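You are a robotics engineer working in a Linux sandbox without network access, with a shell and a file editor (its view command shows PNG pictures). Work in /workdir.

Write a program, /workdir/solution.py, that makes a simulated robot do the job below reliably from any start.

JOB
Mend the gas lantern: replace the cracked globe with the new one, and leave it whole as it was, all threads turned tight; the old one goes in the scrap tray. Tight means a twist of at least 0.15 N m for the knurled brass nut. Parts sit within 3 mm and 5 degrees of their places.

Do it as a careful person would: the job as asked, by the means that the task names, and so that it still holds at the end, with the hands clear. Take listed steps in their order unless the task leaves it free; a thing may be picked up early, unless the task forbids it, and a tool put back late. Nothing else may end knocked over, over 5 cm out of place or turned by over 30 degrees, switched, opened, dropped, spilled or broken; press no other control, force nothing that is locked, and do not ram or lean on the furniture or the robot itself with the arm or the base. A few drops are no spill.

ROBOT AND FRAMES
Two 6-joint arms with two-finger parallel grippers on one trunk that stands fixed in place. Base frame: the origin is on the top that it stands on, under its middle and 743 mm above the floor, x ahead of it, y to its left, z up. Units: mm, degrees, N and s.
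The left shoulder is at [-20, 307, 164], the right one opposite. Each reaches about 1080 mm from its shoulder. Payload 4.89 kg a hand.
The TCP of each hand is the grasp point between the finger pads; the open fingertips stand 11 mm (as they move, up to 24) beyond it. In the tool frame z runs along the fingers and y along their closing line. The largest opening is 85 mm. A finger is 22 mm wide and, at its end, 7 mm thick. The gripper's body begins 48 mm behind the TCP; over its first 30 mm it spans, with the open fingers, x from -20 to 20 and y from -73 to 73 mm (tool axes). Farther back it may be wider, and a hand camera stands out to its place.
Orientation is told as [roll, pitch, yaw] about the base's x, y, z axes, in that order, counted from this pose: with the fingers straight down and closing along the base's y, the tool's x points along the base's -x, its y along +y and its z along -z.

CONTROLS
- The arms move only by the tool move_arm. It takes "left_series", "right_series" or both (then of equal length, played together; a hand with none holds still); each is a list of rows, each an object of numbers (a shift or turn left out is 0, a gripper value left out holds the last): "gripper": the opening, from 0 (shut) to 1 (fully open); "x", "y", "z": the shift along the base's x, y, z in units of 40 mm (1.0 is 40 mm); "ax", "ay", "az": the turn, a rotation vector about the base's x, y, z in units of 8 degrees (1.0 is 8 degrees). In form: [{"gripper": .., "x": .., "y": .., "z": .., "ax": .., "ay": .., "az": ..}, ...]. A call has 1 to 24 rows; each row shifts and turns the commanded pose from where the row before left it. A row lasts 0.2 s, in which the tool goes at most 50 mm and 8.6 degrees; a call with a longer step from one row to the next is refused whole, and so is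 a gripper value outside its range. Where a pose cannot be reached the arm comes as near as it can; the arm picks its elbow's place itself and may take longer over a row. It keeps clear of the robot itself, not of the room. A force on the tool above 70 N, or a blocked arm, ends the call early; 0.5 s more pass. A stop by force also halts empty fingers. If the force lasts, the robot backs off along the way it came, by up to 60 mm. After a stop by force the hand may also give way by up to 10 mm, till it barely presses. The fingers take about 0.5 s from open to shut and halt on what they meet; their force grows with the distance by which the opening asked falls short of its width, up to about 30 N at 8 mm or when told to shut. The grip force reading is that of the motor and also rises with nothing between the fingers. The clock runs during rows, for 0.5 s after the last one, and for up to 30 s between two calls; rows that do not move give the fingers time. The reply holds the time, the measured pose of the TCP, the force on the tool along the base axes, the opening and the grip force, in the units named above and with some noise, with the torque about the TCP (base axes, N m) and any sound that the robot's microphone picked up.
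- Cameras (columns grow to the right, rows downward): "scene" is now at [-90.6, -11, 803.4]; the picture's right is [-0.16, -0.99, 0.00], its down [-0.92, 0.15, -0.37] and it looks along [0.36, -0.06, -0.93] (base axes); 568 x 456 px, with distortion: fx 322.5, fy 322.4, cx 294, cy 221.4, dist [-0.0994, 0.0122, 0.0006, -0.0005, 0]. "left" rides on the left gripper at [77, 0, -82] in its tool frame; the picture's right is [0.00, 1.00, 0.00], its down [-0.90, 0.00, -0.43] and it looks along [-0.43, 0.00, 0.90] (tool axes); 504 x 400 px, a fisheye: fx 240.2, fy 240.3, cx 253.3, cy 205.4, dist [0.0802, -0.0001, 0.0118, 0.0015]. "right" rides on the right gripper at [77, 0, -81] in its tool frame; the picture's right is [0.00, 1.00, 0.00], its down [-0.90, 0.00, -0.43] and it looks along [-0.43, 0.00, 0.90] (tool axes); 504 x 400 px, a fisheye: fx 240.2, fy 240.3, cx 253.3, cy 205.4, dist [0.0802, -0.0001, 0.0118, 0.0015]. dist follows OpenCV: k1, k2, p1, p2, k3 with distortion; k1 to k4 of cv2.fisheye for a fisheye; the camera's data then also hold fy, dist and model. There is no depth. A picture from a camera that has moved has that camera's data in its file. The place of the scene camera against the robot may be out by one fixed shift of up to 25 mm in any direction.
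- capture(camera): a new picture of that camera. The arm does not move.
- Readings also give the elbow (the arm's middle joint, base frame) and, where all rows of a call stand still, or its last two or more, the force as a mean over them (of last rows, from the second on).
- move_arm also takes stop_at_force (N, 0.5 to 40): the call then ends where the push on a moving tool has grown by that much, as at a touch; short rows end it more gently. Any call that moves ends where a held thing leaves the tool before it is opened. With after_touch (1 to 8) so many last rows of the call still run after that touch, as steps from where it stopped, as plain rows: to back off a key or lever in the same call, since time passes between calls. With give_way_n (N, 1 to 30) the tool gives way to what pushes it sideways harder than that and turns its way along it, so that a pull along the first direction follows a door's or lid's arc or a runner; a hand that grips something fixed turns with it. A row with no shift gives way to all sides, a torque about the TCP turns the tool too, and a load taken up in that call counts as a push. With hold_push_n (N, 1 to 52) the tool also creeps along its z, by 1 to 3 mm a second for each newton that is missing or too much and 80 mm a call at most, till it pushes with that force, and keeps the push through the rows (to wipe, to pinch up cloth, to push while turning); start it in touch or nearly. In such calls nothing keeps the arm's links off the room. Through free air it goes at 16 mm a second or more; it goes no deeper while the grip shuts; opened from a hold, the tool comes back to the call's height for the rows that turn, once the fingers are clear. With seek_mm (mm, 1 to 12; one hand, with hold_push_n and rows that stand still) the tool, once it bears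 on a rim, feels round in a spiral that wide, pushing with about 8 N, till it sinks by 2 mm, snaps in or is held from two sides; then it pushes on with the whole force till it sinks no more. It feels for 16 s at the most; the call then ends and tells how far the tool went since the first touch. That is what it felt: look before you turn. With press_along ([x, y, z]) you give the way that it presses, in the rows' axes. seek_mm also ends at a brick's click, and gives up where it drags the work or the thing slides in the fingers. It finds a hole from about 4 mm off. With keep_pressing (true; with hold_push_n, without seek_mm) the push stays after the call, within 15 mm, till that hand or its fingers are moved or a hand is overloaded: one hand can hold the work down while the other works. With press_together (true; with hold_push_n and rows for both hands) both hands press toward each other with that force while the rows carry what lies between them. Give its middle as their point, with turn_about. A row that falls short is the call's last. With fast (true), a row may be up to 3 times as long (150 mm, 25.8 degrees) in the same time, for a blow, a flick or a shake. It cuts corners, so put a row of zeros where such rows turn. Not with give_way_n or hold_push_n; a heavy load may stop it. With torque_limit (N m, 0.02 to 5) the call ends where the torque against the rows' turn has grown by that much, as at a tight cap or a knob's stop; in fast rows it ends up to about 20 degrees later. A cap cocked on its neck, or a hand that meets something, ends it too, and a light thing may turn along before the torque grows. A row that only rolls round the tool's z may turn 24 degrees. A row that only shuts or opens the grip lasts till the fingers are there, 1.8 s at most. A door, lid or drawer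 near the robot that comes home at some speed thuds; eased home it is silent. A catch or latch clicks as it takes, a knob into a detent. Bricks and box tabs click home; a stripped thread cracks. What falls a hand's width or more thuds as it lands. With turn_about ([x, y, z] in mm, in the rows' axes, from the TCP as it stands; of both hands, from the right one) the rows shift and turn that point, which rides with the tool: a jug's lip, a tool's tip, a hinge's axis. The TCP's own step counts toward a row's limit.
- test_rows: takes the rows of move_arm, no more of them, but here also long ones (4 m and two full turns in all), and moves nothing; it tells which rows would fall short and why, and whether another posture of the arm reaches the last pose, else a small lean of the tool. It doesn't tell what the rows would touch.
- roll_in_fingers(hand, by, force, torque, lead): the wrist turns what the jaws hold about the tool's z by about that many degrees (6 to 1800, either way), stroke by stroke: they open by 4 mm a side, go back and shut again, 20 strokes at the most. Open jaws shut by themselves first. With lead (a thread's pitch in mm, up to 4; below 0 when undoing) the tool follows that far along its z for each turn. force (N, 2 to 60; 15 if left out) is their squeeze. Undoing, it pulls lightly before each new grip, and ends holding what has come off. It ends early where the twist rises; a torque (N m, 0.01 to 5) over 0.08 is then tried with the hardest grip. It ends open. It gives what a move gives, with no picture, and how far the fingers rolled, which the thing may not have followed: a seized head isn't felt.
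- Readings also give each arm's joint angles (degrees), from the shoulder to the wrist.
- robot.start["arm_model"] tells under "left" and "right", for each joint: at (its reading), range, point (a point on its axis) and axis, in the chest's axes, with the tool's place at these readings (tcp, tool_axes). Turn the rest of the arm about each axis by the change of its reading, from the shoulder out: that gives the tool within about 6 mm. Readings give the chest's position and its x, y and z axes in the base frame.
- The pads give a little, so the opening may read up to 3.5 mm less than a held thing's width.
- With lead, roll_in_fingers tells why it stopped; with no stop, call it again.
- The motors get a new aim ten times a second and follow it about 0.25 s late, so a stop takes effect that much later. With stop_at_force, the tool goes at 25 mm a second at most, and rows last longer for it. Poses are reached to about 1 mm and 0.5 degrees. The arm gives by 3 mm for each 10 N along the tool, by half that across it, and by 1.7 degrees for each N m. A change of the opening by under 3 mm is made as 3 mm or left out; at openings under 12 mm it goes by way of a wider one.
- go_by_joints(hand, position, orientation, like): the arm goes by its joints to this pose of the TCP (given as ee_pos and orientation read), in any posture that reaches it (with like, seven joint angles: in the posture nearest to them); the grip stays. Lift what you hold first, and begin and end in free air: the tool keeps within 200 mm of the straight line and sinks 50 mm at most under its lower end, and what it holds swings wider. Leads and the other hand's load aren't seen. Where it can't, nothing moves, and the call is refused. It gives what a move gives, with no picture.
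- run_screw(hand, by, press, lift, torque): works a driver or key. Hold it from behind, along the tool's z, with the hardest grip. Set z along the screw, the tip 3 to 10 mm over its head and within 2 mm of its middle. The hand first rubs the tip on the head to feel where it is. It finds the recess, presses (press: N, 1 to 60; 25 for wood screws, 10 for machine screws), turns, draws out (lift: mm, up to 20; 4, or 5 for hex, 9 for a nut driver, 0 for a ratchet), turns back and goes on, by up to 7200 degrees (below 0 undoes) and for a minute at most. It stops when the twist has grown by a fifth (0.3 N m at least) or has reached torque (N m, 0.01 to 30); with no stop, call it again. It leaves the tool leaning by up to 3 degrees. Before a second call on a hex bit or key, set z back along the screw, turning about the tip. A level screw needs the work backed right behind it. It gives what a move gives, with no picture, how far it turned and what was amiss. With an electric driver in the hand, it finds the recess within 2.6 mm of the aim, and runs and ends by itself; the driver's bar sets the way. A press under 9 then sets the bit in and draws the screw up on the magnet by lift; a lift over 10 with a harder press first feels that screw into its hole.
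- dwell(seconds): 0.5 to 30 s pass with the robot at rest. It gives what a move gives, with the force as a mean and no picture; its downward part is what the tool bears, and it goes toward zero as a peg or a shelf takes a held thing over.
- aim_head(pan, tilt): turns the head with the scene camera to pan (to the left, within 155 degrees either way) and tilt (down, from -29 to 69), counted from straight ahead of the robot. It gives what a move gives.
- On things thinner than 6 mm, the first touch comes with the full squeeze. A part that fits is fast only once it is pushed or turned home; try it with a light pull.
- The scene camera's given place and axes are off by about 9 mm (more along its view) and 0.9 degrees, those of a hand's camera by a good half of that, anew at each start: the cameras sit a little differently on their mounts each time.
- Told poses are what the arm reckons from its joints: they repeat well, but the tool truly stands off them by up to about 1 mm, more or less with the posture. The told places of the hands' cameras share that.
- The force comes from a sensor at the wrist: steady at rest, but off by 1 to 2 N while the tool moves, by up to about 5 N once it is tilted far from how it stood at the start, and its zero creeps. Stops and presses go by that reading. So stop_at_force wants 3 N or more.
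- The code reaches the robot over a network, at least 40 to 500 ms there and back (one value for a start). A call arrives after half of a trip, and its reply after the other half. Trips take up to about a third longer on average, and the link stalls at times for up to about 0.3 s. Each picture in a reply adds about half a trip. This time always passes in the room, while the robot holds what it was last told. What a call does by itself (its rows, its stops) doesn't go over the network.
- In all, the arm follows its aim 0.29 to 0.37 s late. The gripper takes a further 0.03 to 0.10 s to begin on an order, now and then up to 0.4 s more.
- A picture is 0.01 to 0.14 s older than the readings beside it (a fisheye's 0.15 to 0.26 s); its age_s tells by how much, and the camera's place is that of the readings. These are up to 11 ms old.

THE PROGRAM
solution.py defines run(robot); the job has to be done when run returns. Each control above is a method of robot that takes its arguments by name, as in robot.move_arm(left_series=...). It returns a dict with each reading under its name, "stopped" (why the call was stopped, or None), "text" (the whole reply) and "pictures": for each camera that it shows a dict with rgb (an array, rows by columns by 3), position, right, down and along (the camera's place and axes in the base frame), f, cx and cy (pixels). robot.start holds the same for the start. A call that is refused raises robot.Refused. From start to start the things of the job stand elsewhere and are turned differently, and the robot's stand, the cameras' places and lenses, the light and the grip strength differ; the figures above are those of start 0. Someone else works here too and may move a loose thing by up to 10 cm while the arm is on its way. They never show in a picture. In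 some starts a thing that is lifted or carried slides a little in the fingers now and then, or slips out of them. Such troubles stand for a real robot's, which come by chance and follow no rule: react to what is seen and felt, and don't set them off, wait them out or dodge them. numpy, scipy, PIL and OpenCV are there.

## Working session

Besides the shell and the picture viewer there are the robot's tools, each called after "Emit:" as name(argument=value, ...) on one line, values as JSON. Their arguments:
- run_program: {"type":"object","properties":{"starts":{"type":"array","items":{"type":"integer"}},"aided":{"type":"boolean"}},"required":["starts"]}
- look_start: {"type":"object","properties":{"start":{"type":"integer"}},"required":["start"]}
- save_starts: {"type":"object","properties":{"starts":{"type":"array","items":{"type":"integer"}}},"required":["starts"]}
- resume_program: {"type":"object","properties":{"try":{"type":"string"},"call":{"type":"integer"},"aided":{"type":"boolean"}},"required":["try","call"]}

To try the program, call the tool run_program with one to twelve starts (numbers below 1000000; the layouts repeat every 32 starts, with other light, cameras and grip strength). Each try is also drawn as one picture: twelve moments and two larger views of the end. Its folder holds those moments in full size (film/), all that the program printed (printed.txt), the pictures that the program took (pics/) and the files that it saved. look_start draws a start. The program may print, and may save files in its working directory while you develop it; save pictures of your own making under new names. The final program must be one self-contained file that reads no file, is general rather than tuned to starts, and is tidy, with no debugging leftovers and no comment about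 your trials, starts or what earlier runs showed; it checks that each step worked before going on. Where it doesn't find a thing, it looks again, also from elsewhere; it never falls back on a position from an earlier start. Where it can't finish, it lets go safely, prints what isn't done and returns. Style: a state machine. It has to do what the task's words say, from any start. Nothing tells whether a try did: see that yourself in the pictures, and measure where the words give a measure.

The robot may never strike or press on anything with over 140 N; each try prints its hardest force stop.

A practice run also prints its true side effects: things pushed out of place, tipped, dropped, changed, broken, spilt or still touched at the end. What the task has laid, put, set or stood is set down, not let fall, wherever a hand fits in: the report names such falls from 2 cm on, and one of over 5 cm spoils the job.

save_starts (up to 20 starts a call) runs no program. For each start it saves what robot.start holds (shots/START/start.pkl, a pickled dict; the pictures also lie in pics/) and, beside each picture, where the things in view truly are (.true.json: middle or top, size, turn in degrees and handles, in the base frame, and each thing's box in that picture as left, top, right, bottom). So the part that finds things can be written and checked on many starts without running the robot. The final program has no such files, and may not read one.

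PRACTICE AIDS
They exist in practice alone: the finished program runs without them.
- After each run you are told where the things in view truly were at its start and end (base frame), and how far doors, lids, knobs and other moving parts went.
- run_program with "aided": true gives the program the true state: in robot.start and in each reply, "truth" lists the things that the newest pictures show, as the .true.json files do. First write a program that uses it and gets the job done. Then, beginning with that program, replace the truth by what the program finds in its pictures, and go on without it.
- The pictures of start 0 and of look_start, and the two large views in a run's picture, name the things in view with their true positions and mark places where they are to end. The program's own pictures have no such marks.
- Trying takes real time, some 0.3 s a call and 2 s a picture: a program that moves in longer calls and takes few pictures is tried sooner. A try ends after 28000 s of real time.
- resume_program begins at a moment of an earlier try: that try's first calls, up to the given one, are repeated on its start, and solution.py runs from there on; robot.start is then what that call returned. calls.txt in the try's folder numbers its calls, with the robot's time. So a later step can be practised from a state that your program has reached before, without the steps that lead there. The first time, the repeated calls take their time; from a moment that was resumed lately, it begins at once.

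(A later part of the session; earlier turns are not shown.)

View /workdir/tmp/m1.png

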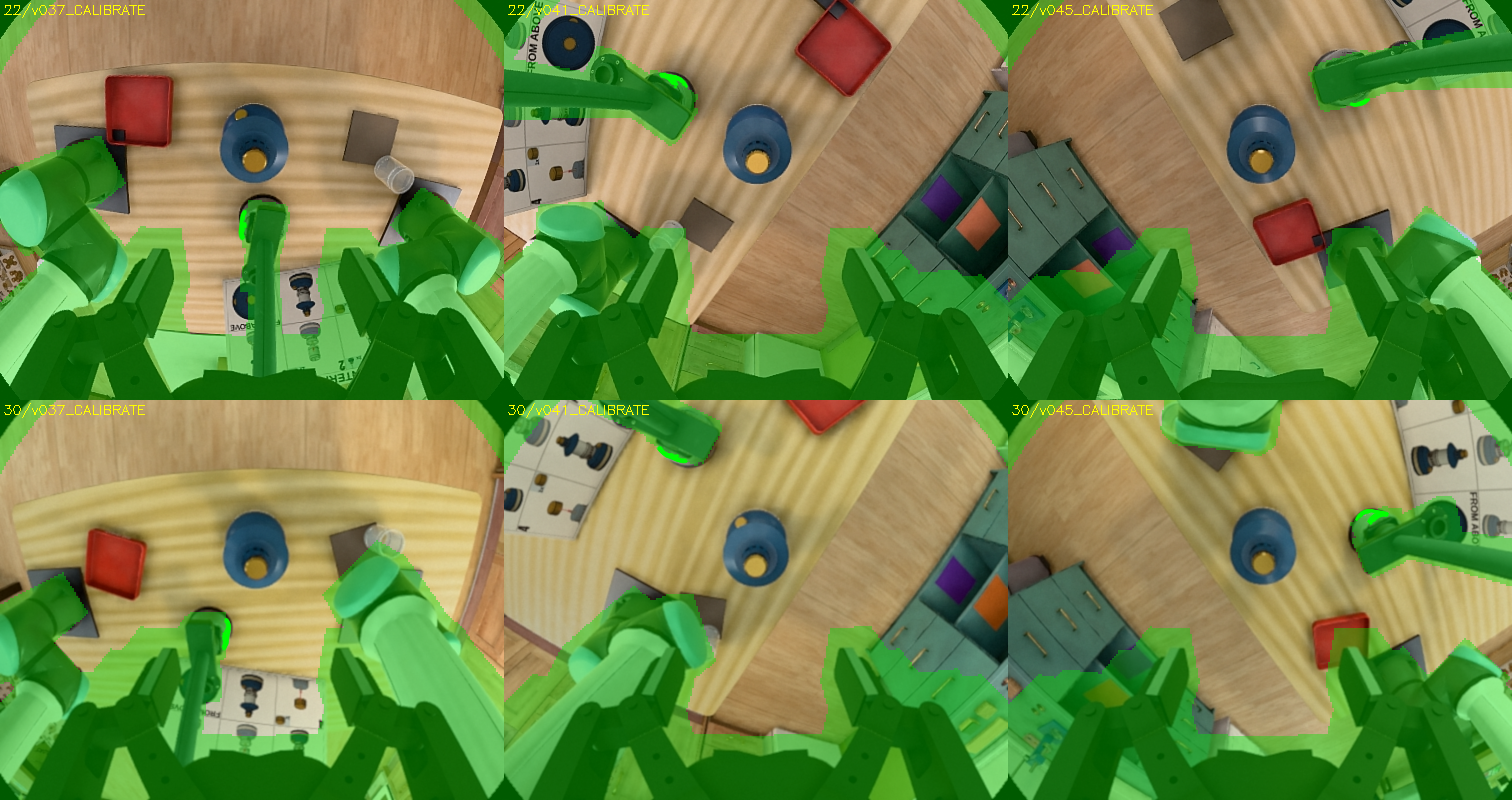

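```bash
cd /workdir && cat > dev/seg <<'EOF'
#!/bin/bash
# seg RUN from to [width]
awk -v a=$2 -v b=$3 '{n=($1=="#")?$2:$1} n>=a && n<=b' /workdir/runs/$1/calls.log | grep -vE "dwell.*\[\] \[\]|capture.*None \[\]|r130|every row is in|TRAVEL.*True" | sed -E 's/stop_at_force=/F/; s/\(left hand\)|\(right hand\)|stopped in row|press_along=\[0, 0, -1\]|FIT [A-Z_]+ //g' | /workdir/dev/lg ${4:-170}
EOF
chmod +x dev/seg; grep -n "STATE" runs/016_start13/calls.log | cut -d' ' -f2,4 | tr '\n' ' '; echo; grep -n "STATE" runs/016_start21/calls.log | cut -d' ' -f2,4 | tr '\n' ' '; echo; a=$(grep "STATE FIT_GLOBE" runs/016_start13/calls.log | head -1 | cut -d' ' -f2); dev/seg 016_start13 $((a+4)) $((a+58))
```

```text
0 LOOK_ROUND 32 CALIBRATE 62 FIND_THINGS 62 UNSCREW 109 NUT_ASIDE 120 HOOD_ASIDE 148 SCRAP_GLOBE 179 FIT_GLOBE 209 RECOVER 211 FIT_GLOBE 246 RECOVER 248 FIT_GLOBE 265 RECOVER 267 FIT_GLOBE 283 RECOVER 285 FIT_GLOBE 302 RECOVER 304 FIT_GLOBE 321 RECOVER 323 FIT_GLOBE 368 FIT_HOOD 396 FIT_NUT 428 TIGHTEN 487 INSPECT 500 WITHDRAW 
0 LOOK_ROUND 32 CALIBRATE 63 FIND_THINGS 63 UNSCREW 107 RECOVER 115 UNSCREW 128 RECOVER 130 UNSCREW 153 NUT_ASIDE 164 HOOD_ASIDE 192 SCRAP_GLOBE 223 FIT_GLOBE 239 RECOVER 246 FIT_GLOBE 275 RECOVER 277 FIT_GLOBE 312 RECOVER 314 FIT_GLOBE 331 RECOVER 333 FIT_GLOBE 349 RECOVER 351 FIT_GLOBE 368 RECOVER 370 FIT_GLOBE 387 RECOVER 389 FIT_GLOBE 405 GIVE_UP 
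183  right 361.2 161.6 -291.9 131.3 -6.4 -21.4 -117.1 0.5 0.6 0.8 -0.02 0.02 0.0 82.8  
# 185 new_globe r12 v1 0.50 -0.8 -0.2 0.2 tilt 9.8 10
186  right 364.3 160.8 -292.8 131.6 -6.7 -22.2 -117.0 1.0 0.9 0.7 -0.05 0.09 -0.01 82.8  
187  right F5.0 368.3 160.5 -292.6 76.9 -6.7 -22.2 -117.0 0.1 0.8 1.5 -0.02 -0.08 0.03 82.8  
# 189 new_globe r12 v1 0.49 -0.6 -0.1 -0.0 tilt 9.8 10
190  right 371.4 160.5 -292.6 76.9 -6.7 -22.2 -117.0 0.1 0.9 1.5 -0.03 -0.06 0.02 82.8  
191  right 372.8 160.5 -292.6 77.1 -6.7 -22.1 -117.0 0.5 0.4 2.1 0.01 -0.08 -0.01 56.4 (newglobe 156 -292 35 -145.0 10) 
# 193 new_globe r3 v1 0.43 -0.4 0.2 -0.1 tilt 9.9 10
194  right 376.9 160.7 -292.7 86.8 -6.7 -22.2 -117.0 0.4 0.8 -0.5 -0.09 0.02 -0.01 56.4 (newglobe 156 -292 45 -145.0 10) 
195  right 378.4 160.4 -292.7 132.4 -6.7 -22.2 -117.0 0.6 0.7 -0.5 -0.04 0.04 -0.02 56.4 (newglobe 156 -292 90 -145.0 10) 
196 dwell seconds=0.5 379.7 (newglobe 156 -292 91 -145.0 10) 
# 197 new_globe r3 v1 0.42 -0.0 -0.1 -0.7 tilt 9.9 10
199  right 385.4 194.2 -77.7 315.6 -0.3 -30.3 -119.7 0.3 0.7 0.4 0.06 -0.05 0.0 56.4 (newglobe 191 -84 274 -145.0 0) 
# 201 new_globe r3 v1 0.40 -0.8 -0.6 -0.3 tilt 0.1 0
# 201 lantern r12 v1 0.49 -0.8 -0.7 -0.3 tilt 0.0 0
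202  right 389.8 194.3 -78.0 315.7 -0.3 -30.3 -119.7 0.3 0.5 0.5 0.08 -0.06 -0.02 56.4  
203  right F5.0 395.5 194.2 -77.9 219.6 -0.3 -30.3 -119.7 0.1 0.8 1.3 0.08 -0.09 0.02 56.4 (newglobe 190 -84 178 -145.0 0) 
204  right F5.0 398.6 194.8 -77.9 176.4 -0.3 -30.3 -119.7 1.3 1.6 2.1 0.05 -0.1 0.02 56.4 (newglobe 191 -84 135 -145.0 0) 
205  right F5.0 400.5 195.0 -78.1 170.4 -0.4 -30.3 -119.7 0.7 1.3 1.8 0.09 -0.04 0.0 56.4 (lantank 192 -84 103 73.0 0) (newglobe 191 -84 129 -145.0 0) " 5 : TOUCH"
206  right 402.2 195.0 -78.0 170.7 -0.4 -30.3 -119.7 0.5 0.7 1.5 0.05 -0.03 -0.02 82.0  
207  right 404.7 194.9 -77.8 316.5 -0.4 -30.2 -119.7 0.3 0.9 0.6 -0.03 -0.02 -0.01 82.0  
# 209 new_globe r12 v1 0.08 14.8 -8.4 -89.8 tilt 2.3 0
# 209 new_globe r2 v1 0.46 2.4 2.0 8.0 tilt 0.0 0
# 209 lantern r12 v1 0.45 -1.5 -0.2 -0.3 tilt 0.0 0
# 209 STATE RECOVER 405.9
211  right 412.4 194.9 -77.8 316.4 -0.4 -30.3 -119.7 0.7 0.8 0.8 0.0 0.02 -0.03 82.0  
# 211 STATE FIT_GLOBE 412.4
212  right 414.0 194.9 -77.8 316.4 -0.4 -30.3 -119.7 0.6 0.8 0.9 -0.01 0.02 -0.02 82.0  
214  right 417.9 190.1 -84.8 312.9 -0.3 -0.1 -119.9 -0.1 -0.4 0.1 0.07 -0.02 0.01 82.0  
# 216 lantern r12 v1 0.39 -0.6 0.2 -0.3 tilt 0.0 0
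217  right 423.0 191.2 -84.0 313.0 -0.2 0.0 -119.9 -0.1 0.0 0.0 0.01 -0.04 0.01 82.0  
218  right F5.0 428.8 191.2 -83.9 219.5 -0.2 0.0 -119.9 0.1 -0.2 0.6 0.03 0.0 0.02 82.0  
219  right F5.0 432.3 191.4 -84.2 176.7 -0.2 0.0 -119.9 0.0 -0.2 0.1 0.03 -0.02 0.01 82.0  
# 221 lantern r12 v1 0.44 -1.0 -0.4 -0.3 tilt 0.0 0
222  right 436.1 191.1 -85.4 174.5 -0.2 0.0 -119.9 0.1 0.4 0.1 -0.03 0.0 0.02 82.0  
223  right 437.5 191.1 -85.3 174.8 -0.2 0.0 -119.9 0.3 0.5 1.4 -0.03 0.03 0.01 56.4  
# 225 new_globe r3 v1 0.41 1.0 1.7 0.9 tilt 2.7 0
226  right 441.5 191.0 -85.4 184.2 -0.2 0.0 -119.9 0.0 -0.3 -0.8 0.05 -0.02 0.0 56.4 (newglobe 191 -84 138 -145.0 0) 
227  right 443.9 190.8 -85.0 311.8 -0.2 -0.1 -119.9 0.2 -0.3 -1.2 0.04 0.02 -0.01 56.4 (newglobe 191 -84 266 -145.0 0) 
# 229 new_globe r3 v1 0.51 0.0 -0.7 -0.7 tilt 0.0 0
231  right 447.6 188.1 -91.6 312.1 -0.3 0.0 -105.0 0.2 0.2 -0.6 -0.02 0.02 0.01 56.4 (newglobe 188 -91 266 -130.0 0) 
# 233 new_globe r3 v1 0.47 0.3 -0.1 -0.7 tilt 0.1 0
# 233 lantern r12 v1 0.58 -0.4 -0.1 -0.3 tilt 0.0 0
234  right 451.6 188.1 -91.6 311.9 -0.3 0.0 -105.0 0.0 0.0 -1.0 0.0 0.01 0.01 56.4  
235  right F5.0 457.6 188.5 -91.0 215.4 -0.2 0.0 -105.0 0.1 0.1 -0.3 -0.03 0.0 0.01 56.4 (newglobe 189 -90 170 -130.0 0) 
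236  right F5.0 460.6 188.8 -90.9 181.5 -0.3 0.1 -105.0 0.2 -0.3 1.1 0.08 0.02 0.0 56.4 (newglobe 189 -90 136 -130.0 1) " 11 : TOUCH"
```

```bash
cd /workdir && dev/seg 016_start21 102 131 190; echo; dev/seg 016_start21 236 246 200;  grep -E "r2 " runs/01[56]*/calls.log | awk '{print $5,$8,$11}' | sort | awk '{a[$1]=a[$1]" "$2":"$3} END{for(k in a) print k,a[k]}'
```

```text
102  right 248.8 189.2 -42.1 227.5 -0.1 -0.1 -108.6 -0.1 -0.2 -0.5 0.03 0.0 -0.01 27.7  
103  right 253.8 189.3 -42.1 230.5 0.2 -0.2 -148.4 -0.7 -0.2 -1.4 0.0 -0.09 -0.02 27.7 (branut 190 -42 213 -152.0 0) 
104  right 255.6 189.2 -42.0 231.9 0.2 -0.2 -148.4 -0.3 -0.2 -0.8 0.0 -0.03 -0.02 27.7 (branut 190 -42 214 -152.0 0) 
# 106 nut r3 v1 0.33 -0.5 -0.1 -0.7 tilt 0.4 0
107  right 260.0 188.9 -42.3 242.8 0.1 -0.2 -148.4 -0.5 0.2 1.5 0.0 0.04 -0.01 14.3 (branut 189 -42 211 -154.0 0)  7 : the held thing left the tool; the commanded pose is now the measured on
# 107 STATE RECOVER 260.0
109  right 263.5 189.1 -42.1 244.6 0.2 -0.2 -148.4 -0.2 -0.3 -1.2 0.02 -0.02 -0.02 52.4  
110  right 265.2 189.1 -42.3 267.0 0.2 -0.2 -148.4 -0.1 0.2 -0.9 -0.05 0.0 -0.02 52.4  
111  right 266.7 189.1 -42.2 266.9 0.2 -0.2 -148.4 -0.3 -0.1 -0.7 0.01 -0.03 -0.01 85.1  
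113  right 269.8 188.9 -42.6 282.2 0.0 -0.2 141.5 -0.4 0.3 -1.4 -0.05 -0.04 -0.02 85.1  
# 115 nut r12 v1 0.00 -12.0 -12.5 -209.4 tilt 0.0 0
# 115 nut r2 v1 0.53 -0.9 0.5 -2.4 tilt 0.0 0
# 115 STATE UNSCREW 271.3
116  right 273.9 188.9 -42.6 282.1 0.1 -0.2 141.5 -0.2 0.6 -1.0 -0.09 -0.01 -0.02 52.4  
118  right 278.4 189.1 -42.4 273.5 0.1 -0.3 -108.4 -0.6 -0.1 -0.2 0.0 -0.07 0.0 52.4  
# 120 lantern r12 v1 0.46 0.1 -1.1 -1.4 tilt 0.0 0
121  right 283.8 189.2 -43.6 273.6 0.1 -0.3 -108.4 -0.4 0.2 -0.4 -0.04 -0.06 0.0 52.4  
122  right F5.0 287.3 189.2 -43.5 227.3 0.1 -0.3 -108.4 -0.2 0.0 -0.7 0.0 0.0 -0.01 52.4  
# 124 lantern r12 v1 0.46 0.2 -1.4 -1.4 tilt 0.1 0
125  right 292.6 189.2 -43.4 227.3 0.1 -0.3 -108.4 0.0 0.1 -0.7 -0.03 0.02 -0.01 52.4  
126  right 294.2 188.9 -43.3 227.4 0.1 -0.3 -108.4 -2.2 0.8 -0.5 -0.02 -0.01 -0.01 27.7 (lantank 190 -42 101 92.0 0) (branut 190 -42 211 -154.0 0) 
127  right hold_push_n=15 297.5 190.0 -43.5 220.5 0.1 0.1 -49.2 -2.1 -2.0 12.0 -0.09 0.04 -0.35 27.7 (lantank 189 -43 101 116.0 0) (lanhood 190 -43 175 116.0 0) (branut 189 -43 211 -130.0 0)
128  right 299.4 189.2 -43.5 219.5 -0.2 -0.2 -48.4 -0.5 0.1 -0.3 -0.01 -0.07 -0.01 40.3 (lantank 190 -43 101 116.0 0) (lanhood 190 -43 175 117.0 0) (branut 190 -43 211 -130.0 0) (craglobe 19
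# 128 STATE RECOVER 299.4
130  right 303.2 188.9 -43.5 272.6 -0.1 -0.2 -48.4 -0.1 0.5 -1.0 -0.09 0.0 -0.02 40.3  
# 130 STATE UNSCREW 303.2
131  right 304.9 188.9 -43.5 272.4 -0.1 -0.2 -48.4 -0.2 0.8 -1.0 -0.12 -0.02 -0.02 52.4  

# 237 new_globe r3 v1 0.53 -0.4 0.1 -1.2 tilt 0.3 0
238  right 516.5 201.4 -265.0 82.8 0.2 -0.1 -134.9 -0.6 -0.3 -1.7 0.06 -0.09 -0.02 57.1 (newglobe 202 -265 44 101.0 0) 
239  right 518.3 201.4 -265.1 125.7 0.3 -0.1 -134.9 -0.5 -0.3 -0.7 0.04 -0.07 -0.03 44.0 (newglobe 197 -258 35 95.0 0)  3 : the held thing left the tool; the commanded pose is now the measured one
# 239 STATE RECOVER 518.3
241  right 521.7 201.5 -264.8 124.3 0.3 -0.1 -134.9 -0.5 0.2 -0.3 -0.02 -0.07 -0.02 82.0  
242  right 523.0 201.5 -264.9 125.2 0.3 -0.1 -134.9 -0.1 -0.5 -0.4 0.08 -0.01 -0.02 82.0  
244  right 525.6 202.0 -265.3 281.3 0.2 0.0 -142.0 -0.2 -0.6 -0.8 0.09 -0.04 -0.02 82.0  
# 246 new_globe r12 v1 0.62 -0.7 1.1 -0.9 tilt 0.4 0
# 246 STATE FIT_GLOBE 527.1
nut  0.45:-4.3 0.48:-1.7 0.50:-3.1 0.51:1.1 0.51:1.6 0.52:0.1 0.53:-2.4 0.53:210.8 0.54:-2.8 0.54:3.7 0.58:-3.4 0.58:0.4 0.59:-1.9 0.61:-0.8 0.61:-2.7
hood  0.34:0.2 0.38:-0.4 0.41:0.7 0.41:159.8 0.43:-1.7 0.45:0.4 0.47:-0.5 0.48:-0.4 0.52:-0.7 0.53:-0.8
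new_globe  0.46:8.0 0.50:1.8 0.52:-0.5 0.52:0.7 0.53:-0.0 0.53:0.7 0.55:8.8 0.56:-1.1 0.56:2.2 0.56:94.1 0.57:-0.3 0.57:-1.7
```

```bash
cd /workdir; wc -l src/*.py dev/tail.py; cat src/a_head.py src/b_arm.py
```

```text
  119 src/a_head.py
  161 src/b_arm.py
  240 src/c_motion.py
  337 src/d_vision.py
   40 src/e_things.py
  240 src/f_scene.py
  162 src/g_rig.py
  470 src/h_job.py
   56 dev/tail.py
 1825 total
"""Mend the gas lantern: nut and hood off, globes swapped, hood and nut on.

Units are mm, degrees, N and N m; places are in the robot's base frame.
The parts of this file: geometry, arm model, path planning, robot driver,
vision, the scene, getting about in it, and the state machine of the job.
"""
import copy
import itertools
from dataclasses import dataclass, field
from enum import Enum

import cv2
import numpy as np
from scipy.spatial.transform import Rotation

UP = np.array([0.0, 0.0, 1.0])
FINGERS_DOWN = np.diag([-1.0, 1.0, -1.0])
FULL_OPENING = 85.0
TOUCH_DEPTH = 24.0


class Trouble(Exception):
    """A step did not work."""


# ----------------------------------------------------------------- geometry

def unit(v):
    return v / np.maximum(np.linalg.norm(v, axis=-1, keepdims=True), 1e-9)


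def dot(a, b):
    return np.sum(a * b, axis=-1)


def wrap(angle):
    return (angle + 180.0) % 360.0 - 180.0


def turn(rotation_vector):
    return Rotation.from_rotvec(rotation_vector, degrees=True).as_matrix()


def turn_vector(matrix):
    return Rotation.from_matrix(matrix).as_rotvec(degrees=True)


def turn_between(a, b):
    """The shortest rotation vector that takes direction a to direction b."""
    normal = np.cross(a, b)
    return unit(normal) * angle_between(a, b)


def angle_between(a, b):
    return np.degrees(np.arctan2(np.linalg.norm(np.cross(a, b)), dot(a, b)))


def compass(angle):
    """The level unit vector at this angle from the base's x."""
    angle = np.radians(angle)
    return np.stack([np.cos(angle), np.sin(angle), 0.0 * angle], axis=-1)


def bearing(v):
    return np.degrees(np.arctan2(v[..., 1], v[..., 0]))


def level_distance(a, b):
    return np.linalg.norm(np.asarray(a)[..., :2] - np.asarray(b)[..., :2], axis=-1)


def at_height(point, z):
    return np.array([point[0], point[1], z])


def grid(*ranges):
    return np.stack(np.meshgrid(*ranges, indexing="ij"), axis=-1).reshape(-1, len(ranges)).astype(float)


def ring(radius, height=0.0, count=8):
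    return radius * compass(np.arange(count) * 360 / count) + height * UP


# A pose is [x, y, z, tilt x, tilt y, yaw]: the middle of a thing's foot, its
# tilt as a level rotation vector, and its turn about its own axis.
# A hold is the tool's position and axes in the frame of a thing.

def upright(foot, yaw=0.0):
    foot, yaw = np.asarray(foot, float), np.asarray(yaw, float)
    return np.concatenate(np.broadcast_arrays(foot, yaw[..., None] * UP), axis=-1)


def frame_of(poses):
    return turn(poses[..., 3:] * [1, 1, 0]) @ turn(poses[..., 3:] * UP)


def axis_of(pose):
    return frame_of(pose)[:, 2]


def pose_of(foot, frame):
    tilt = turn_between(UP, frame[:, 2])
    return np.r_[foot, tilt[:2], bearing((turn(-tilt) @ frame)[:, 0])]


def to_base(poses, points):
    """Points given in the frames of poses, in the base frame."""
    return poses[..., None, :3] + points @ np.swapaxes(frame_of(poses), -1, -2)


def hold_of(pose, position, axes):
    frame = frame_of(pose)
    return frame.T @ (position - pose[:3]), frame.T @ axes


def tool_at(pose, hold):
    """The tool's position and axes when it has this hold on a thing in this pose."""
    frame = frame_of(pose)
    return pose[:3] + frame @ hold[0], frame @ hold[1]


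# ---------------------------------------------------------------- arm model

def capsule_gap(points, a, b, radius):
    along = b - a
    share = np.clip(dot(points - a, along) / np.maximum(dot(along, along), 1e-9), 0, 1)
    return np.linalg.norm(points - a - share[..., None] * along, axis=-1) - radius


def capsule(a, b, radius):
    """An obstacle is a function that gives the distance of points from it."""
    return lambda points: capsule_gap(points, np.asarray(a, float), np.asarray(b, float), radius)


def outside_gap(*excess):
    excess = np.stack(excess, axis=-1)
    return np.linalg.norm(np.maximum(excess, 0), axis=-1) + np.minimum(excess.max(axis=-1), 0)


def pillar(foot, radius, height):
    return lambda points: outside_gap(level_distance(points, foot) - radius,
                                      points[..., 2] - foot[2] - height)


def block(foot, yaw, length, width, height):
    return lambda points: outside_gap(np.abs((points - foot) @ compass(yaw)) - length / 2,
                                      np.abs((points - foot) @ compass(yaw + 90)) - width / 2,
                                      points[..., 2] - foot[2] - height)


def fence(foot, yaw, width, height):
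    """Thin walls round a square."""
    def gap(points):
        out = np.maximum(np.abs((points - foot) @ compass(yaw)), np.abs((points - foot) @ compass(yaw + 90)))
        return outside_gap(np.abs(out - width / 2) - 2, points[..., 2] - foot[2] - height)
    return gap


def tent(foot, yaw, length, depth, ridge, margin):
    """A ridge roof on a rectangle; ridge is its (y, z) in the rectangle's axes."""
    front, back = unit(np.array([[-ridge[1], ridge[0] + depth / 2], [ridge[1], depth / 2 - ridge[0]]]))

    def gap(points):
        x = (points - foot) @ compass(yaw)
        yz = np.stack([(points - foot) @ compass(yaw + 90), (points - foot)[..., 2]], axis=-1) - ridge
        return outside_gap(np.abs(x) - length / 2, np.max([yz @ front, yz @ back, yz[..., 1]], axis=0)) - margin
    return gap


HEAD_POLE = ((-5, 0, 105), (-155, 0, 760), 25)
HEAD_FOOT = [((-28, 0, 85), (98, 33, 23)), ((0, 0, 25), (42, 42, 35))]
HEAD_STAND = [pillar(np.zeros(3), 58, 45), block(np.array([-28.0, 0, 0]), 0, 196, 66, 108),
              capsule(*HEAD_POLE), capsule((-140, 0, 790), (-140, 0, 850), 75)]


class Arm:
    """Kinematics and outline of one arm, elbow up and wrist ahead.

    A stance is [bearing, reach, height, twist, lean x, lean y]: the TCP in
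    cylinder coordinates about the arm's base, the tool's yaw counted from the
    arm's heading, and its lean as a level rotation vector.
    """

    UPPER, FORE, OFFSET, WRIST, TOOL = 425.0, 392.0, 134.0, 100.0, 242.0
    KEEP_OFF = 34.0

    def __init__(self, model, chest):
        self.shoulder = np.add(model["point"][0], chest)
        self.side = np.sign(model["axis"][0][2])
        self.limits = np.delete(np.array(model["range"], float), 2, axis=0)

    def heading(self, around, reach):
        return around - self.side * np.degrees(np.arcsin(np.minimum(self.OFFSET / reach, 1.0)))

    def stance(self, position, axes):
        around, reach = bearing(position - self.shoulder), level_distance(position, self.shoulder)
        heading = self.heading(around, reach)
        lean = turn_between(-UP, axes[:, 2])
        yaw = bearing(-(turn(-lean) @ axes)[:, 0])
        around += wrap(heading) - heading
        return np.array([around, reach, position[2], wrap(yaw - heading), lean[0], lean[1]])

    def stance_at(self, position, twist):
        return np.r_[self.stance(position, FINGERS_DOWN)[:3], twist, 0, 0]

    def pose(self, stance):
        """Position and tool axes of one stance or of many."""
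        around, reach, height, twist, lean_x, lean_y = np.moveaxis(stance, -1, 0)
        position = (at_height(self.shoulder, 0) + reach[..., None] * compass(around)
                    + height[..., None] * UP)
        yaw = self.heading(around, reach) + twist
        lean = np.stack([lean_x, lean_y, 0 * lean_x], axis=-1)
        return position, turn(lean) @ turn(yaw[..., None] * UP) @ FINGERS_DOWN

    def links(self, stances, opening, load=()):
        """Which stances are in reach, and for each stance the capsules round links and load.

        load: capsules in the tool's frame.
        """
        tcp, axes = self.pose(stances)
        x, y, z = np.moveaxis(axes, -1, 0)
        centre = tcp - self.TOOL * z
        reach = level_distance(centre, self.shoulder)
        around = stances[:, 0] + wrap(bearing(centre - self.shoulder) - stances[:, 0])
        heading = self.heading(around, reach)
        ahead, aside = compass(heading), self.side * compass(heading + 90)
        down = unit(z - dot(z, aside)[:, None] * aside)
        link = np.cross(down, compass(heading + 90))
        wrist = centre - self.OFFSET * aside - self.WRIST * link
        span = wrist - self.shoulder
        bend = np.arccos(np.clip((dot(span, span) - self.UPPER ** 2 - self.FORE ** 2)
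                                 / (2 * self.UPPER * self.FORE), -1, 1))
        lift = (np.arctan2(dot(span, ahead), span[:, 2])
                - np.arctan2(self.FORE * np.sin(bend), self.UPPER + self.FORE * np.cos(bend)))
        shoulder = self.shoulder + 0 * tcp
        elbow = shoulder + self.UPPER * (np.sin(lift)[:, None] * ahead + np.cos(lift)[:, None] * UP)
        pitch = np.arctan2(-link[:, 2], dot(link, ahead))
        roll = np.arctan2(dot(np.cross(x, link), z), -dot(x, link))
        joints = np.column_stack([self.side * heading, np.degrees(np.column_stack(
            [lift, bend, lift + bend - pitch, np.arccos(dot(z, aside)), self.side * roll]))])
        in_reach = (np.all((joints > self.limits[:, 0] + 2) & (joints < self.limits[:, 1] - 2), axis=1)
                    & (reach > self.OFFSET + 12) & (joints[:, 2] > 18))
        tip = (opening / 2 + 2) * y
        knuckle = (opening / 4 + 32) * y
        return in_reach, {
            "column": (shoulder - 150 * UP, shoulder + 15 * UP, 66),
            "shoulder": (shoulder + 38 * aside, shoulder + 158 * aside, 62),
            "upper arm": (shoulder + 138 * aside, elbow + 138 * aside, 50),
            "elbow": (elbow + 27 * aside, elbow + 147 * aside, 58),
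            "forearm": (elbow + 7 * aside, wrist + 7 * aside, 40),
            "wrist": (wrist - 13 * aside, wrist + 127 * aside, 42),
            "wrist link": (centre - 120 * link, centre, 42),
            "hand": (centre - 20 * z, tcp - 90 * z, 41),
            "camera": (tcp + 45 * x - 115 * z, tcp + 82 * x - 98 * z, 28),
            "knuckles": (tcp - 60 * z - knuckle, tcp - 60 * z + knuckle, 22),
            "finger": (tcp - 50 * z + knuckle, tcp + 4 * z + tip, 13),
            "thumb": (tcp - 50 * z - knuckle, tcp + 4 * z - tip, 13),
            **{f"load {i}": (tcp + axes @ a, tcp + axes @ b, radius) for i, (a, b, radius) in enumerate(load)},
        }

    def clearance(self, stances, obstacles, limbs, opening, load=()):
        """For each stance the room left to the obstacles, to the other arm's limbs and to the arm itself.

        The controller keeps links KEEP_OFF apart; what is left beyond that counts threefold.
        """
        in_reach, links = self.links(np.atleast_2d(stances), opening, load)
        centres, radii, order = [], [], []
        for index, (a, b, radius) in enumerate(list(links.values())[1:], start=1):
            count = 2 + int(np.linalg.norm(b[0] - a[0]) / (0.8 * radius))
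            centres.append(np.linspace(a, b, count, axis=1))
            radii += [radius] * count
            order += [index] * count
        centres, radii, order = np.concatenate(centres, axis=1), np.array(radii), np.array(order)
        to_links = [capsule_gap(centres, *limb) - radii for limb in limbs]
        for name, first in (("column", "wrist"), ("shoulder", "wrist"), ("upper arm", "wrist"), ("forearm", "hand")):
            a, b, radius = links[name]
            far = order >= list(links).index(first)
            to_links.append(capsule_gap(centres[:, far], a[:, None], b[:, None], radius) - radii[far])
        gaps = [obstacle(centres) - radii for obstacle in obstacles] + [3 * (gap - self.KEEP_OFF) for gap in to_links]
        return np.where(in_reach, np.min([gap.min(axis=1) for gap in gaps], axis=0), -200.0)
```

```bash
cd /workdir; cat src/c_motion.py
```

```text
# ------------------------------------------------------------ path planning

ROW_SHIFT, ROW_TURN, ROW_ROLL = 42.0, 8.0, 23.5
CARRY_SHIFT = 30.0


def row_count(a, b, shift=ROW_SHIFT):
    """How many rows the way between two stances takes."""
    step = b - a
    if np.allclose(np.delete(step, 3), 0):
        return abs(step[3]) / ROW_ROLL
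    length = np.linalg.norm([np.radians(step[0]) * max(a[1], b[1]), step[1], step[2]])
    return max(length / shift, np.linalg.norm([abs(step[0] + step[3]), *step[4:]]) / ROW_TURN)


def fill_in(corners, shift=ROW_SHIFT, density=1.0):
    pieces = [np.linspace(a, b, int(np.ceil(density * row_count(a, b, shift))) + 1)[1:]
              for a, b in zip(corners, corners[1:])]
    return np.vstack([corners[0]] + pieces)


def routes(start, goal):
    """Ways from one stance to another as lists of corners, the quickest first."""
    found = [[start, goal]]
    top, middle = max(start[2], goal[2]), (start + goal) / 2
    for rise, timing in itertools.product((0, 40, 90, 150, 220, 300), ("along", "first", "last", "halfway")):
        up, over = start.copy(), goal.copy()
        up[2] = over[2] = top + rise
        leave, arrive = up.copy(), over.copy()
        if timing == "first":
            leave[3] = goal[3]
        if timing == "last":
            arrive[3] = start[3]
        for detour, shares in itertools.product((0, 60, -60, 130, -130, 220, -220), ((0.5, 0.5), (0.1, 0.9))):
            ways = [leave + share * (arrive - leave) for share in shares]
            for way, twist in zip(ways, (start[3], goal[3])):
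                way[1] = max(middle[1] + detour, Arm.OFFSET + 30)
                way[3] = twist if timing == "halfway" else way[3]
            found.append([start, up, leave, *ways, arrive, over, goal])
    return sorted(found, key=lambda way: sum(row_count(a, b) for a, b in zip(way, way[1:])))


def plan_route(start, goal, clearance):
    """The quickest route that keeps a margin; near its ends it may be as close as they are."""
    end_gaps = clearance(np.array([start, goal]))
    if end_gaps[1] < 0:
        return None
    ways = routes(start, goal)
    for margin in (24.0, 10.0):
        for corners in ways:
            if all(keeps_margin(fill_in(corners, density=density), clearance, end_gaps, margin)
                   for density in (0.4, 3.0)):
                return corners
    return None


def keeps_margin(stances, clearance, end_gaps, margin):
    places = stances[:, 1:2] * compass(stances[:, 0]) + stances[:, 2:3] * UP
    needed = np.full(len(stances), margin)
    for end, gap in zip(places[[0, -1]], end_gaps):
        away = np.linalg.norm((places - end) * [1, 1, 0.15], axis=1)
        needed = np.minimum(needed, gap - 4 + 0.2 * away)
    return bool(np.all(clearance(stances) >= needed))


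# ------------------------------------------------------------- robot driver

def row(shift=(0, 0, 0), rotation=(0, 0, 0), opening=None):
    values = np.r_[np.divide(shift, 40.0), np.divide(rotation, 8.0)]
    result = dict(zip(("x", "y", "z", "ax", "ay", "az"), values.tolist()))
    if opening is not None:
        result["gripper"] = float(np.clip(opening / FULL_OPENING, 0, 1))
    return result


def pause(count):
    return [row()] * count


class Hand:
    """One arm with its gripper: readings, and moves that keep track of the commanded pose (the aim).

    clamped is the part that the fingers are shut on, part the one that moves with them.
    """

    GIVE = np.array([0.15, 0.15, 0.3])

    def __init__(self, robot, name):
        self.robot, self.name = robot, name
        self.arm = Arm(robot.start["arm_model"][name], robot.start["chest position"])
        self.reply = robot.start
        self.force_zero, self.torque_zero = np.zeros(3), 0.0
        self.aim, self.aim_axes = self.position, self.axes
        self.free_height = self.aim[2]
        self.mount, self.calibrated = np.zeros(6), False
        self.clamped = self.part = self.hold = None

    def reading(self, key):
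        return np.array(self.reply[f"{self.name}_{key}"], float)

    @property
    def position(self):
        return self.reading("ee_pos")

    @property
    def axes(self):
        return Rotation.from_euler("xyz", self.reading("orientation"), degrees=True).as_matrix() @ FINGERS_DOWN

    @property
    def stance(self):
        return self.arm.stance(self.aim, self.aim_axes)

    @property
    def opening(self):
        return float(self.reading("gripper_width"))

    @property
    def force(self):
        return self.reading("wrist_force") - self.force_zero

    @property
    def torque(self):
        return self.reading("torque")[2] - self.torque_zero

    @property
    def held_pose(self):
        frame = self.axes @ self.hold[1].T
        return pose_of(self.position - frame @ self.hold[0], frame)

    @property
    def load(self):
        """Capsules across the foot of the held part, in the tool's frame."""
        if self.part is None:
            return []
        ends = (ring(self.part.shape.radius - 8, 10) - self.hold[0]) @ self.hold[1]
        return [(a, b, 12) for a, b in zip(ends[:4], ends[4:])]

    def limbs(self, stances):
        """Capsules round arm and load in these stances, from the fixed column outward."""
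        _, links = self.arm.links(np.atleast_2d(stances), self.opening, self.load)
        return [(a, b, radius) for starts, ends, radius in links.values() for a, b in zip(starts, ends)]

    def rest(self):
        self.reply = self.robot.dwell(seconds=0.5)

    def tare(self):
        self.force_zero, self.torque_zero = self.reading("wrist_force"), self.reading("torque")[2]

    def play(self, rows, **options):
        """Run rows; tells whether they ran to their end without a stop."""
        for first in range(0, len(rows), 24):
            batch = rows[first:first + 24]
            self.reply = self.robot.move_arm(**{f"{self.name}_series": batch}, **options)
            for step in batch:
                self.aim = self.aim + [40 * step[key] for key in ("x", "y", "z")]
                self.aim_axes = turn([8 * step[key] for key in ("ax", "ay", "az")]) @ self.aim_axes
            self._follow_reading()
            if self.reply["stopped"]:
                return False
        return True

    def _follow_reading(self):
        """Stops and presses move the commanded pose; take that over from the readings."""
        unloaded = self.position - self.GIVE * self.force
        self.aim = np.where(np.abs(unloaded - self.aim) > 1.5, unloaded, self.aim)
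        error = turn_vector(self.axes @ self.aim_axes.T)
        self.aim_axes = turn(np.where(np.abs(error) > 1.5, error, 0)) @ self.aim_axes

    def line(self, target, axes=None, shift=CARRY_SHIFT):
        way = np.asarray(target) - self.aim
        rotation = np.zeros(3) if axes is None else turn_vector(axes @ self.aim_axes.T)
        count = 1 + int(max(np.linalg.norm(way) / shift, np.linalg.norm(rotation) / ROW_TURN))
        return [row(way / count, rotation / count)] * count

    def move(self, target, axes=None, shift=CARRY_SHIFT):
        self.play(self.line(target, axes, shift))
        self._expect(target)

    def feel(self, target, force=5.0, shift=4.0):
        """Go slowly toward the target; tells whether the tool touched something."""
        return not self.play(self.line(target, shift=shift), stop_at_force=force)

    def _steps(self, stances):
        positions, axes = self.arm.pose(stances)
        return zip(np.diff(positions, axis=0), (turn_vector(b @ a.T) for a, b in zip(axes, axes[1:])), axes[:, :, 2])

    def can_follow(self, corners):
        stances = fill_in(corners)
        stances = stances[np.linspace(0, len(stances) - 1, np.clip(len(stances), 2, 25)).round().astype(int)]
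        rows = [row(way, rotation) for way, rotation, _ in self._steps(stances)]
        return f"{self.name} hand would fall short" not in self.robot.test_rows(**{f"{self.name}_series": rows})

    def follow(self, corners):
        rows = []
        for way, rotation, along in self._steps(fill_in(corners, CARRY_SHIFT if self.part else ROW_SHIFT)):
            only_rolls = np.linalg.norm(way) < 1e-6 and abs(unit(rotation) @ along) > 0.9999
            count = 1 + int(max(np.linalg.norm(way) / 48, np.linalg.norm(rotation) / (23.9 if only_rolls else 8.4)))
            rows += [row(way / count, rotation / count)] * count
        self.play(rows)
        self.free_height = self.aim[2]
        self._expect(self.arm.pose(corners[-1])[0])

    def _expect(self, target):
        if self.reply["stopped"] or np.linalg.norm(self.position - target) > 6:
            raise Trouble(f"the {self.name} hand did not get where it was sent")

    def rise(self):
        """Go straight back up to where the last way through free air ended."""
        self.move(at_height(self.aim, max(self.aim[2], self.free_height)), shift=20.0)

    def grip(self, opening):
        self.play([row(opening=opening)])

    def spans(self, part):
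        return abs(self.opening - part.width) < 4.5

    def clamp(self, part):
        """Squeeze a part fully, yet so that empty fingers would stay apart."""
        self.grip(part.width - 14)
        self.clamped = part
        if not self.spans(part):
            raise Trouble(f"the fingers did not close on the {part.name}")

    def note_hold(self, part):
        self.part, self.hold = part, hold_of(part.pose, self.position, self.axes)

    def let_go(self, opening):
        """Take the push off, then open."""
        self.play([row((self.position[2] - self.aim[2]) * UP), row(), row(opening=opening)])
        self.clamped = self.part = self.hold = None
        if self.opening < min(opening, FULL_OPENING) - 4:
            self.grip(opening)

    def roll(self, angle, step=ROW_ROLL, rise=0.0):
        """Rows that turn the tool about its own axis, anticlockwise as seen from behind it."""
        count = 1 + int(abs(angle) / step)
        back = -self.aim_axes[:, 2]
        return [row(rise / count * back, angle / count * back)] * count
```

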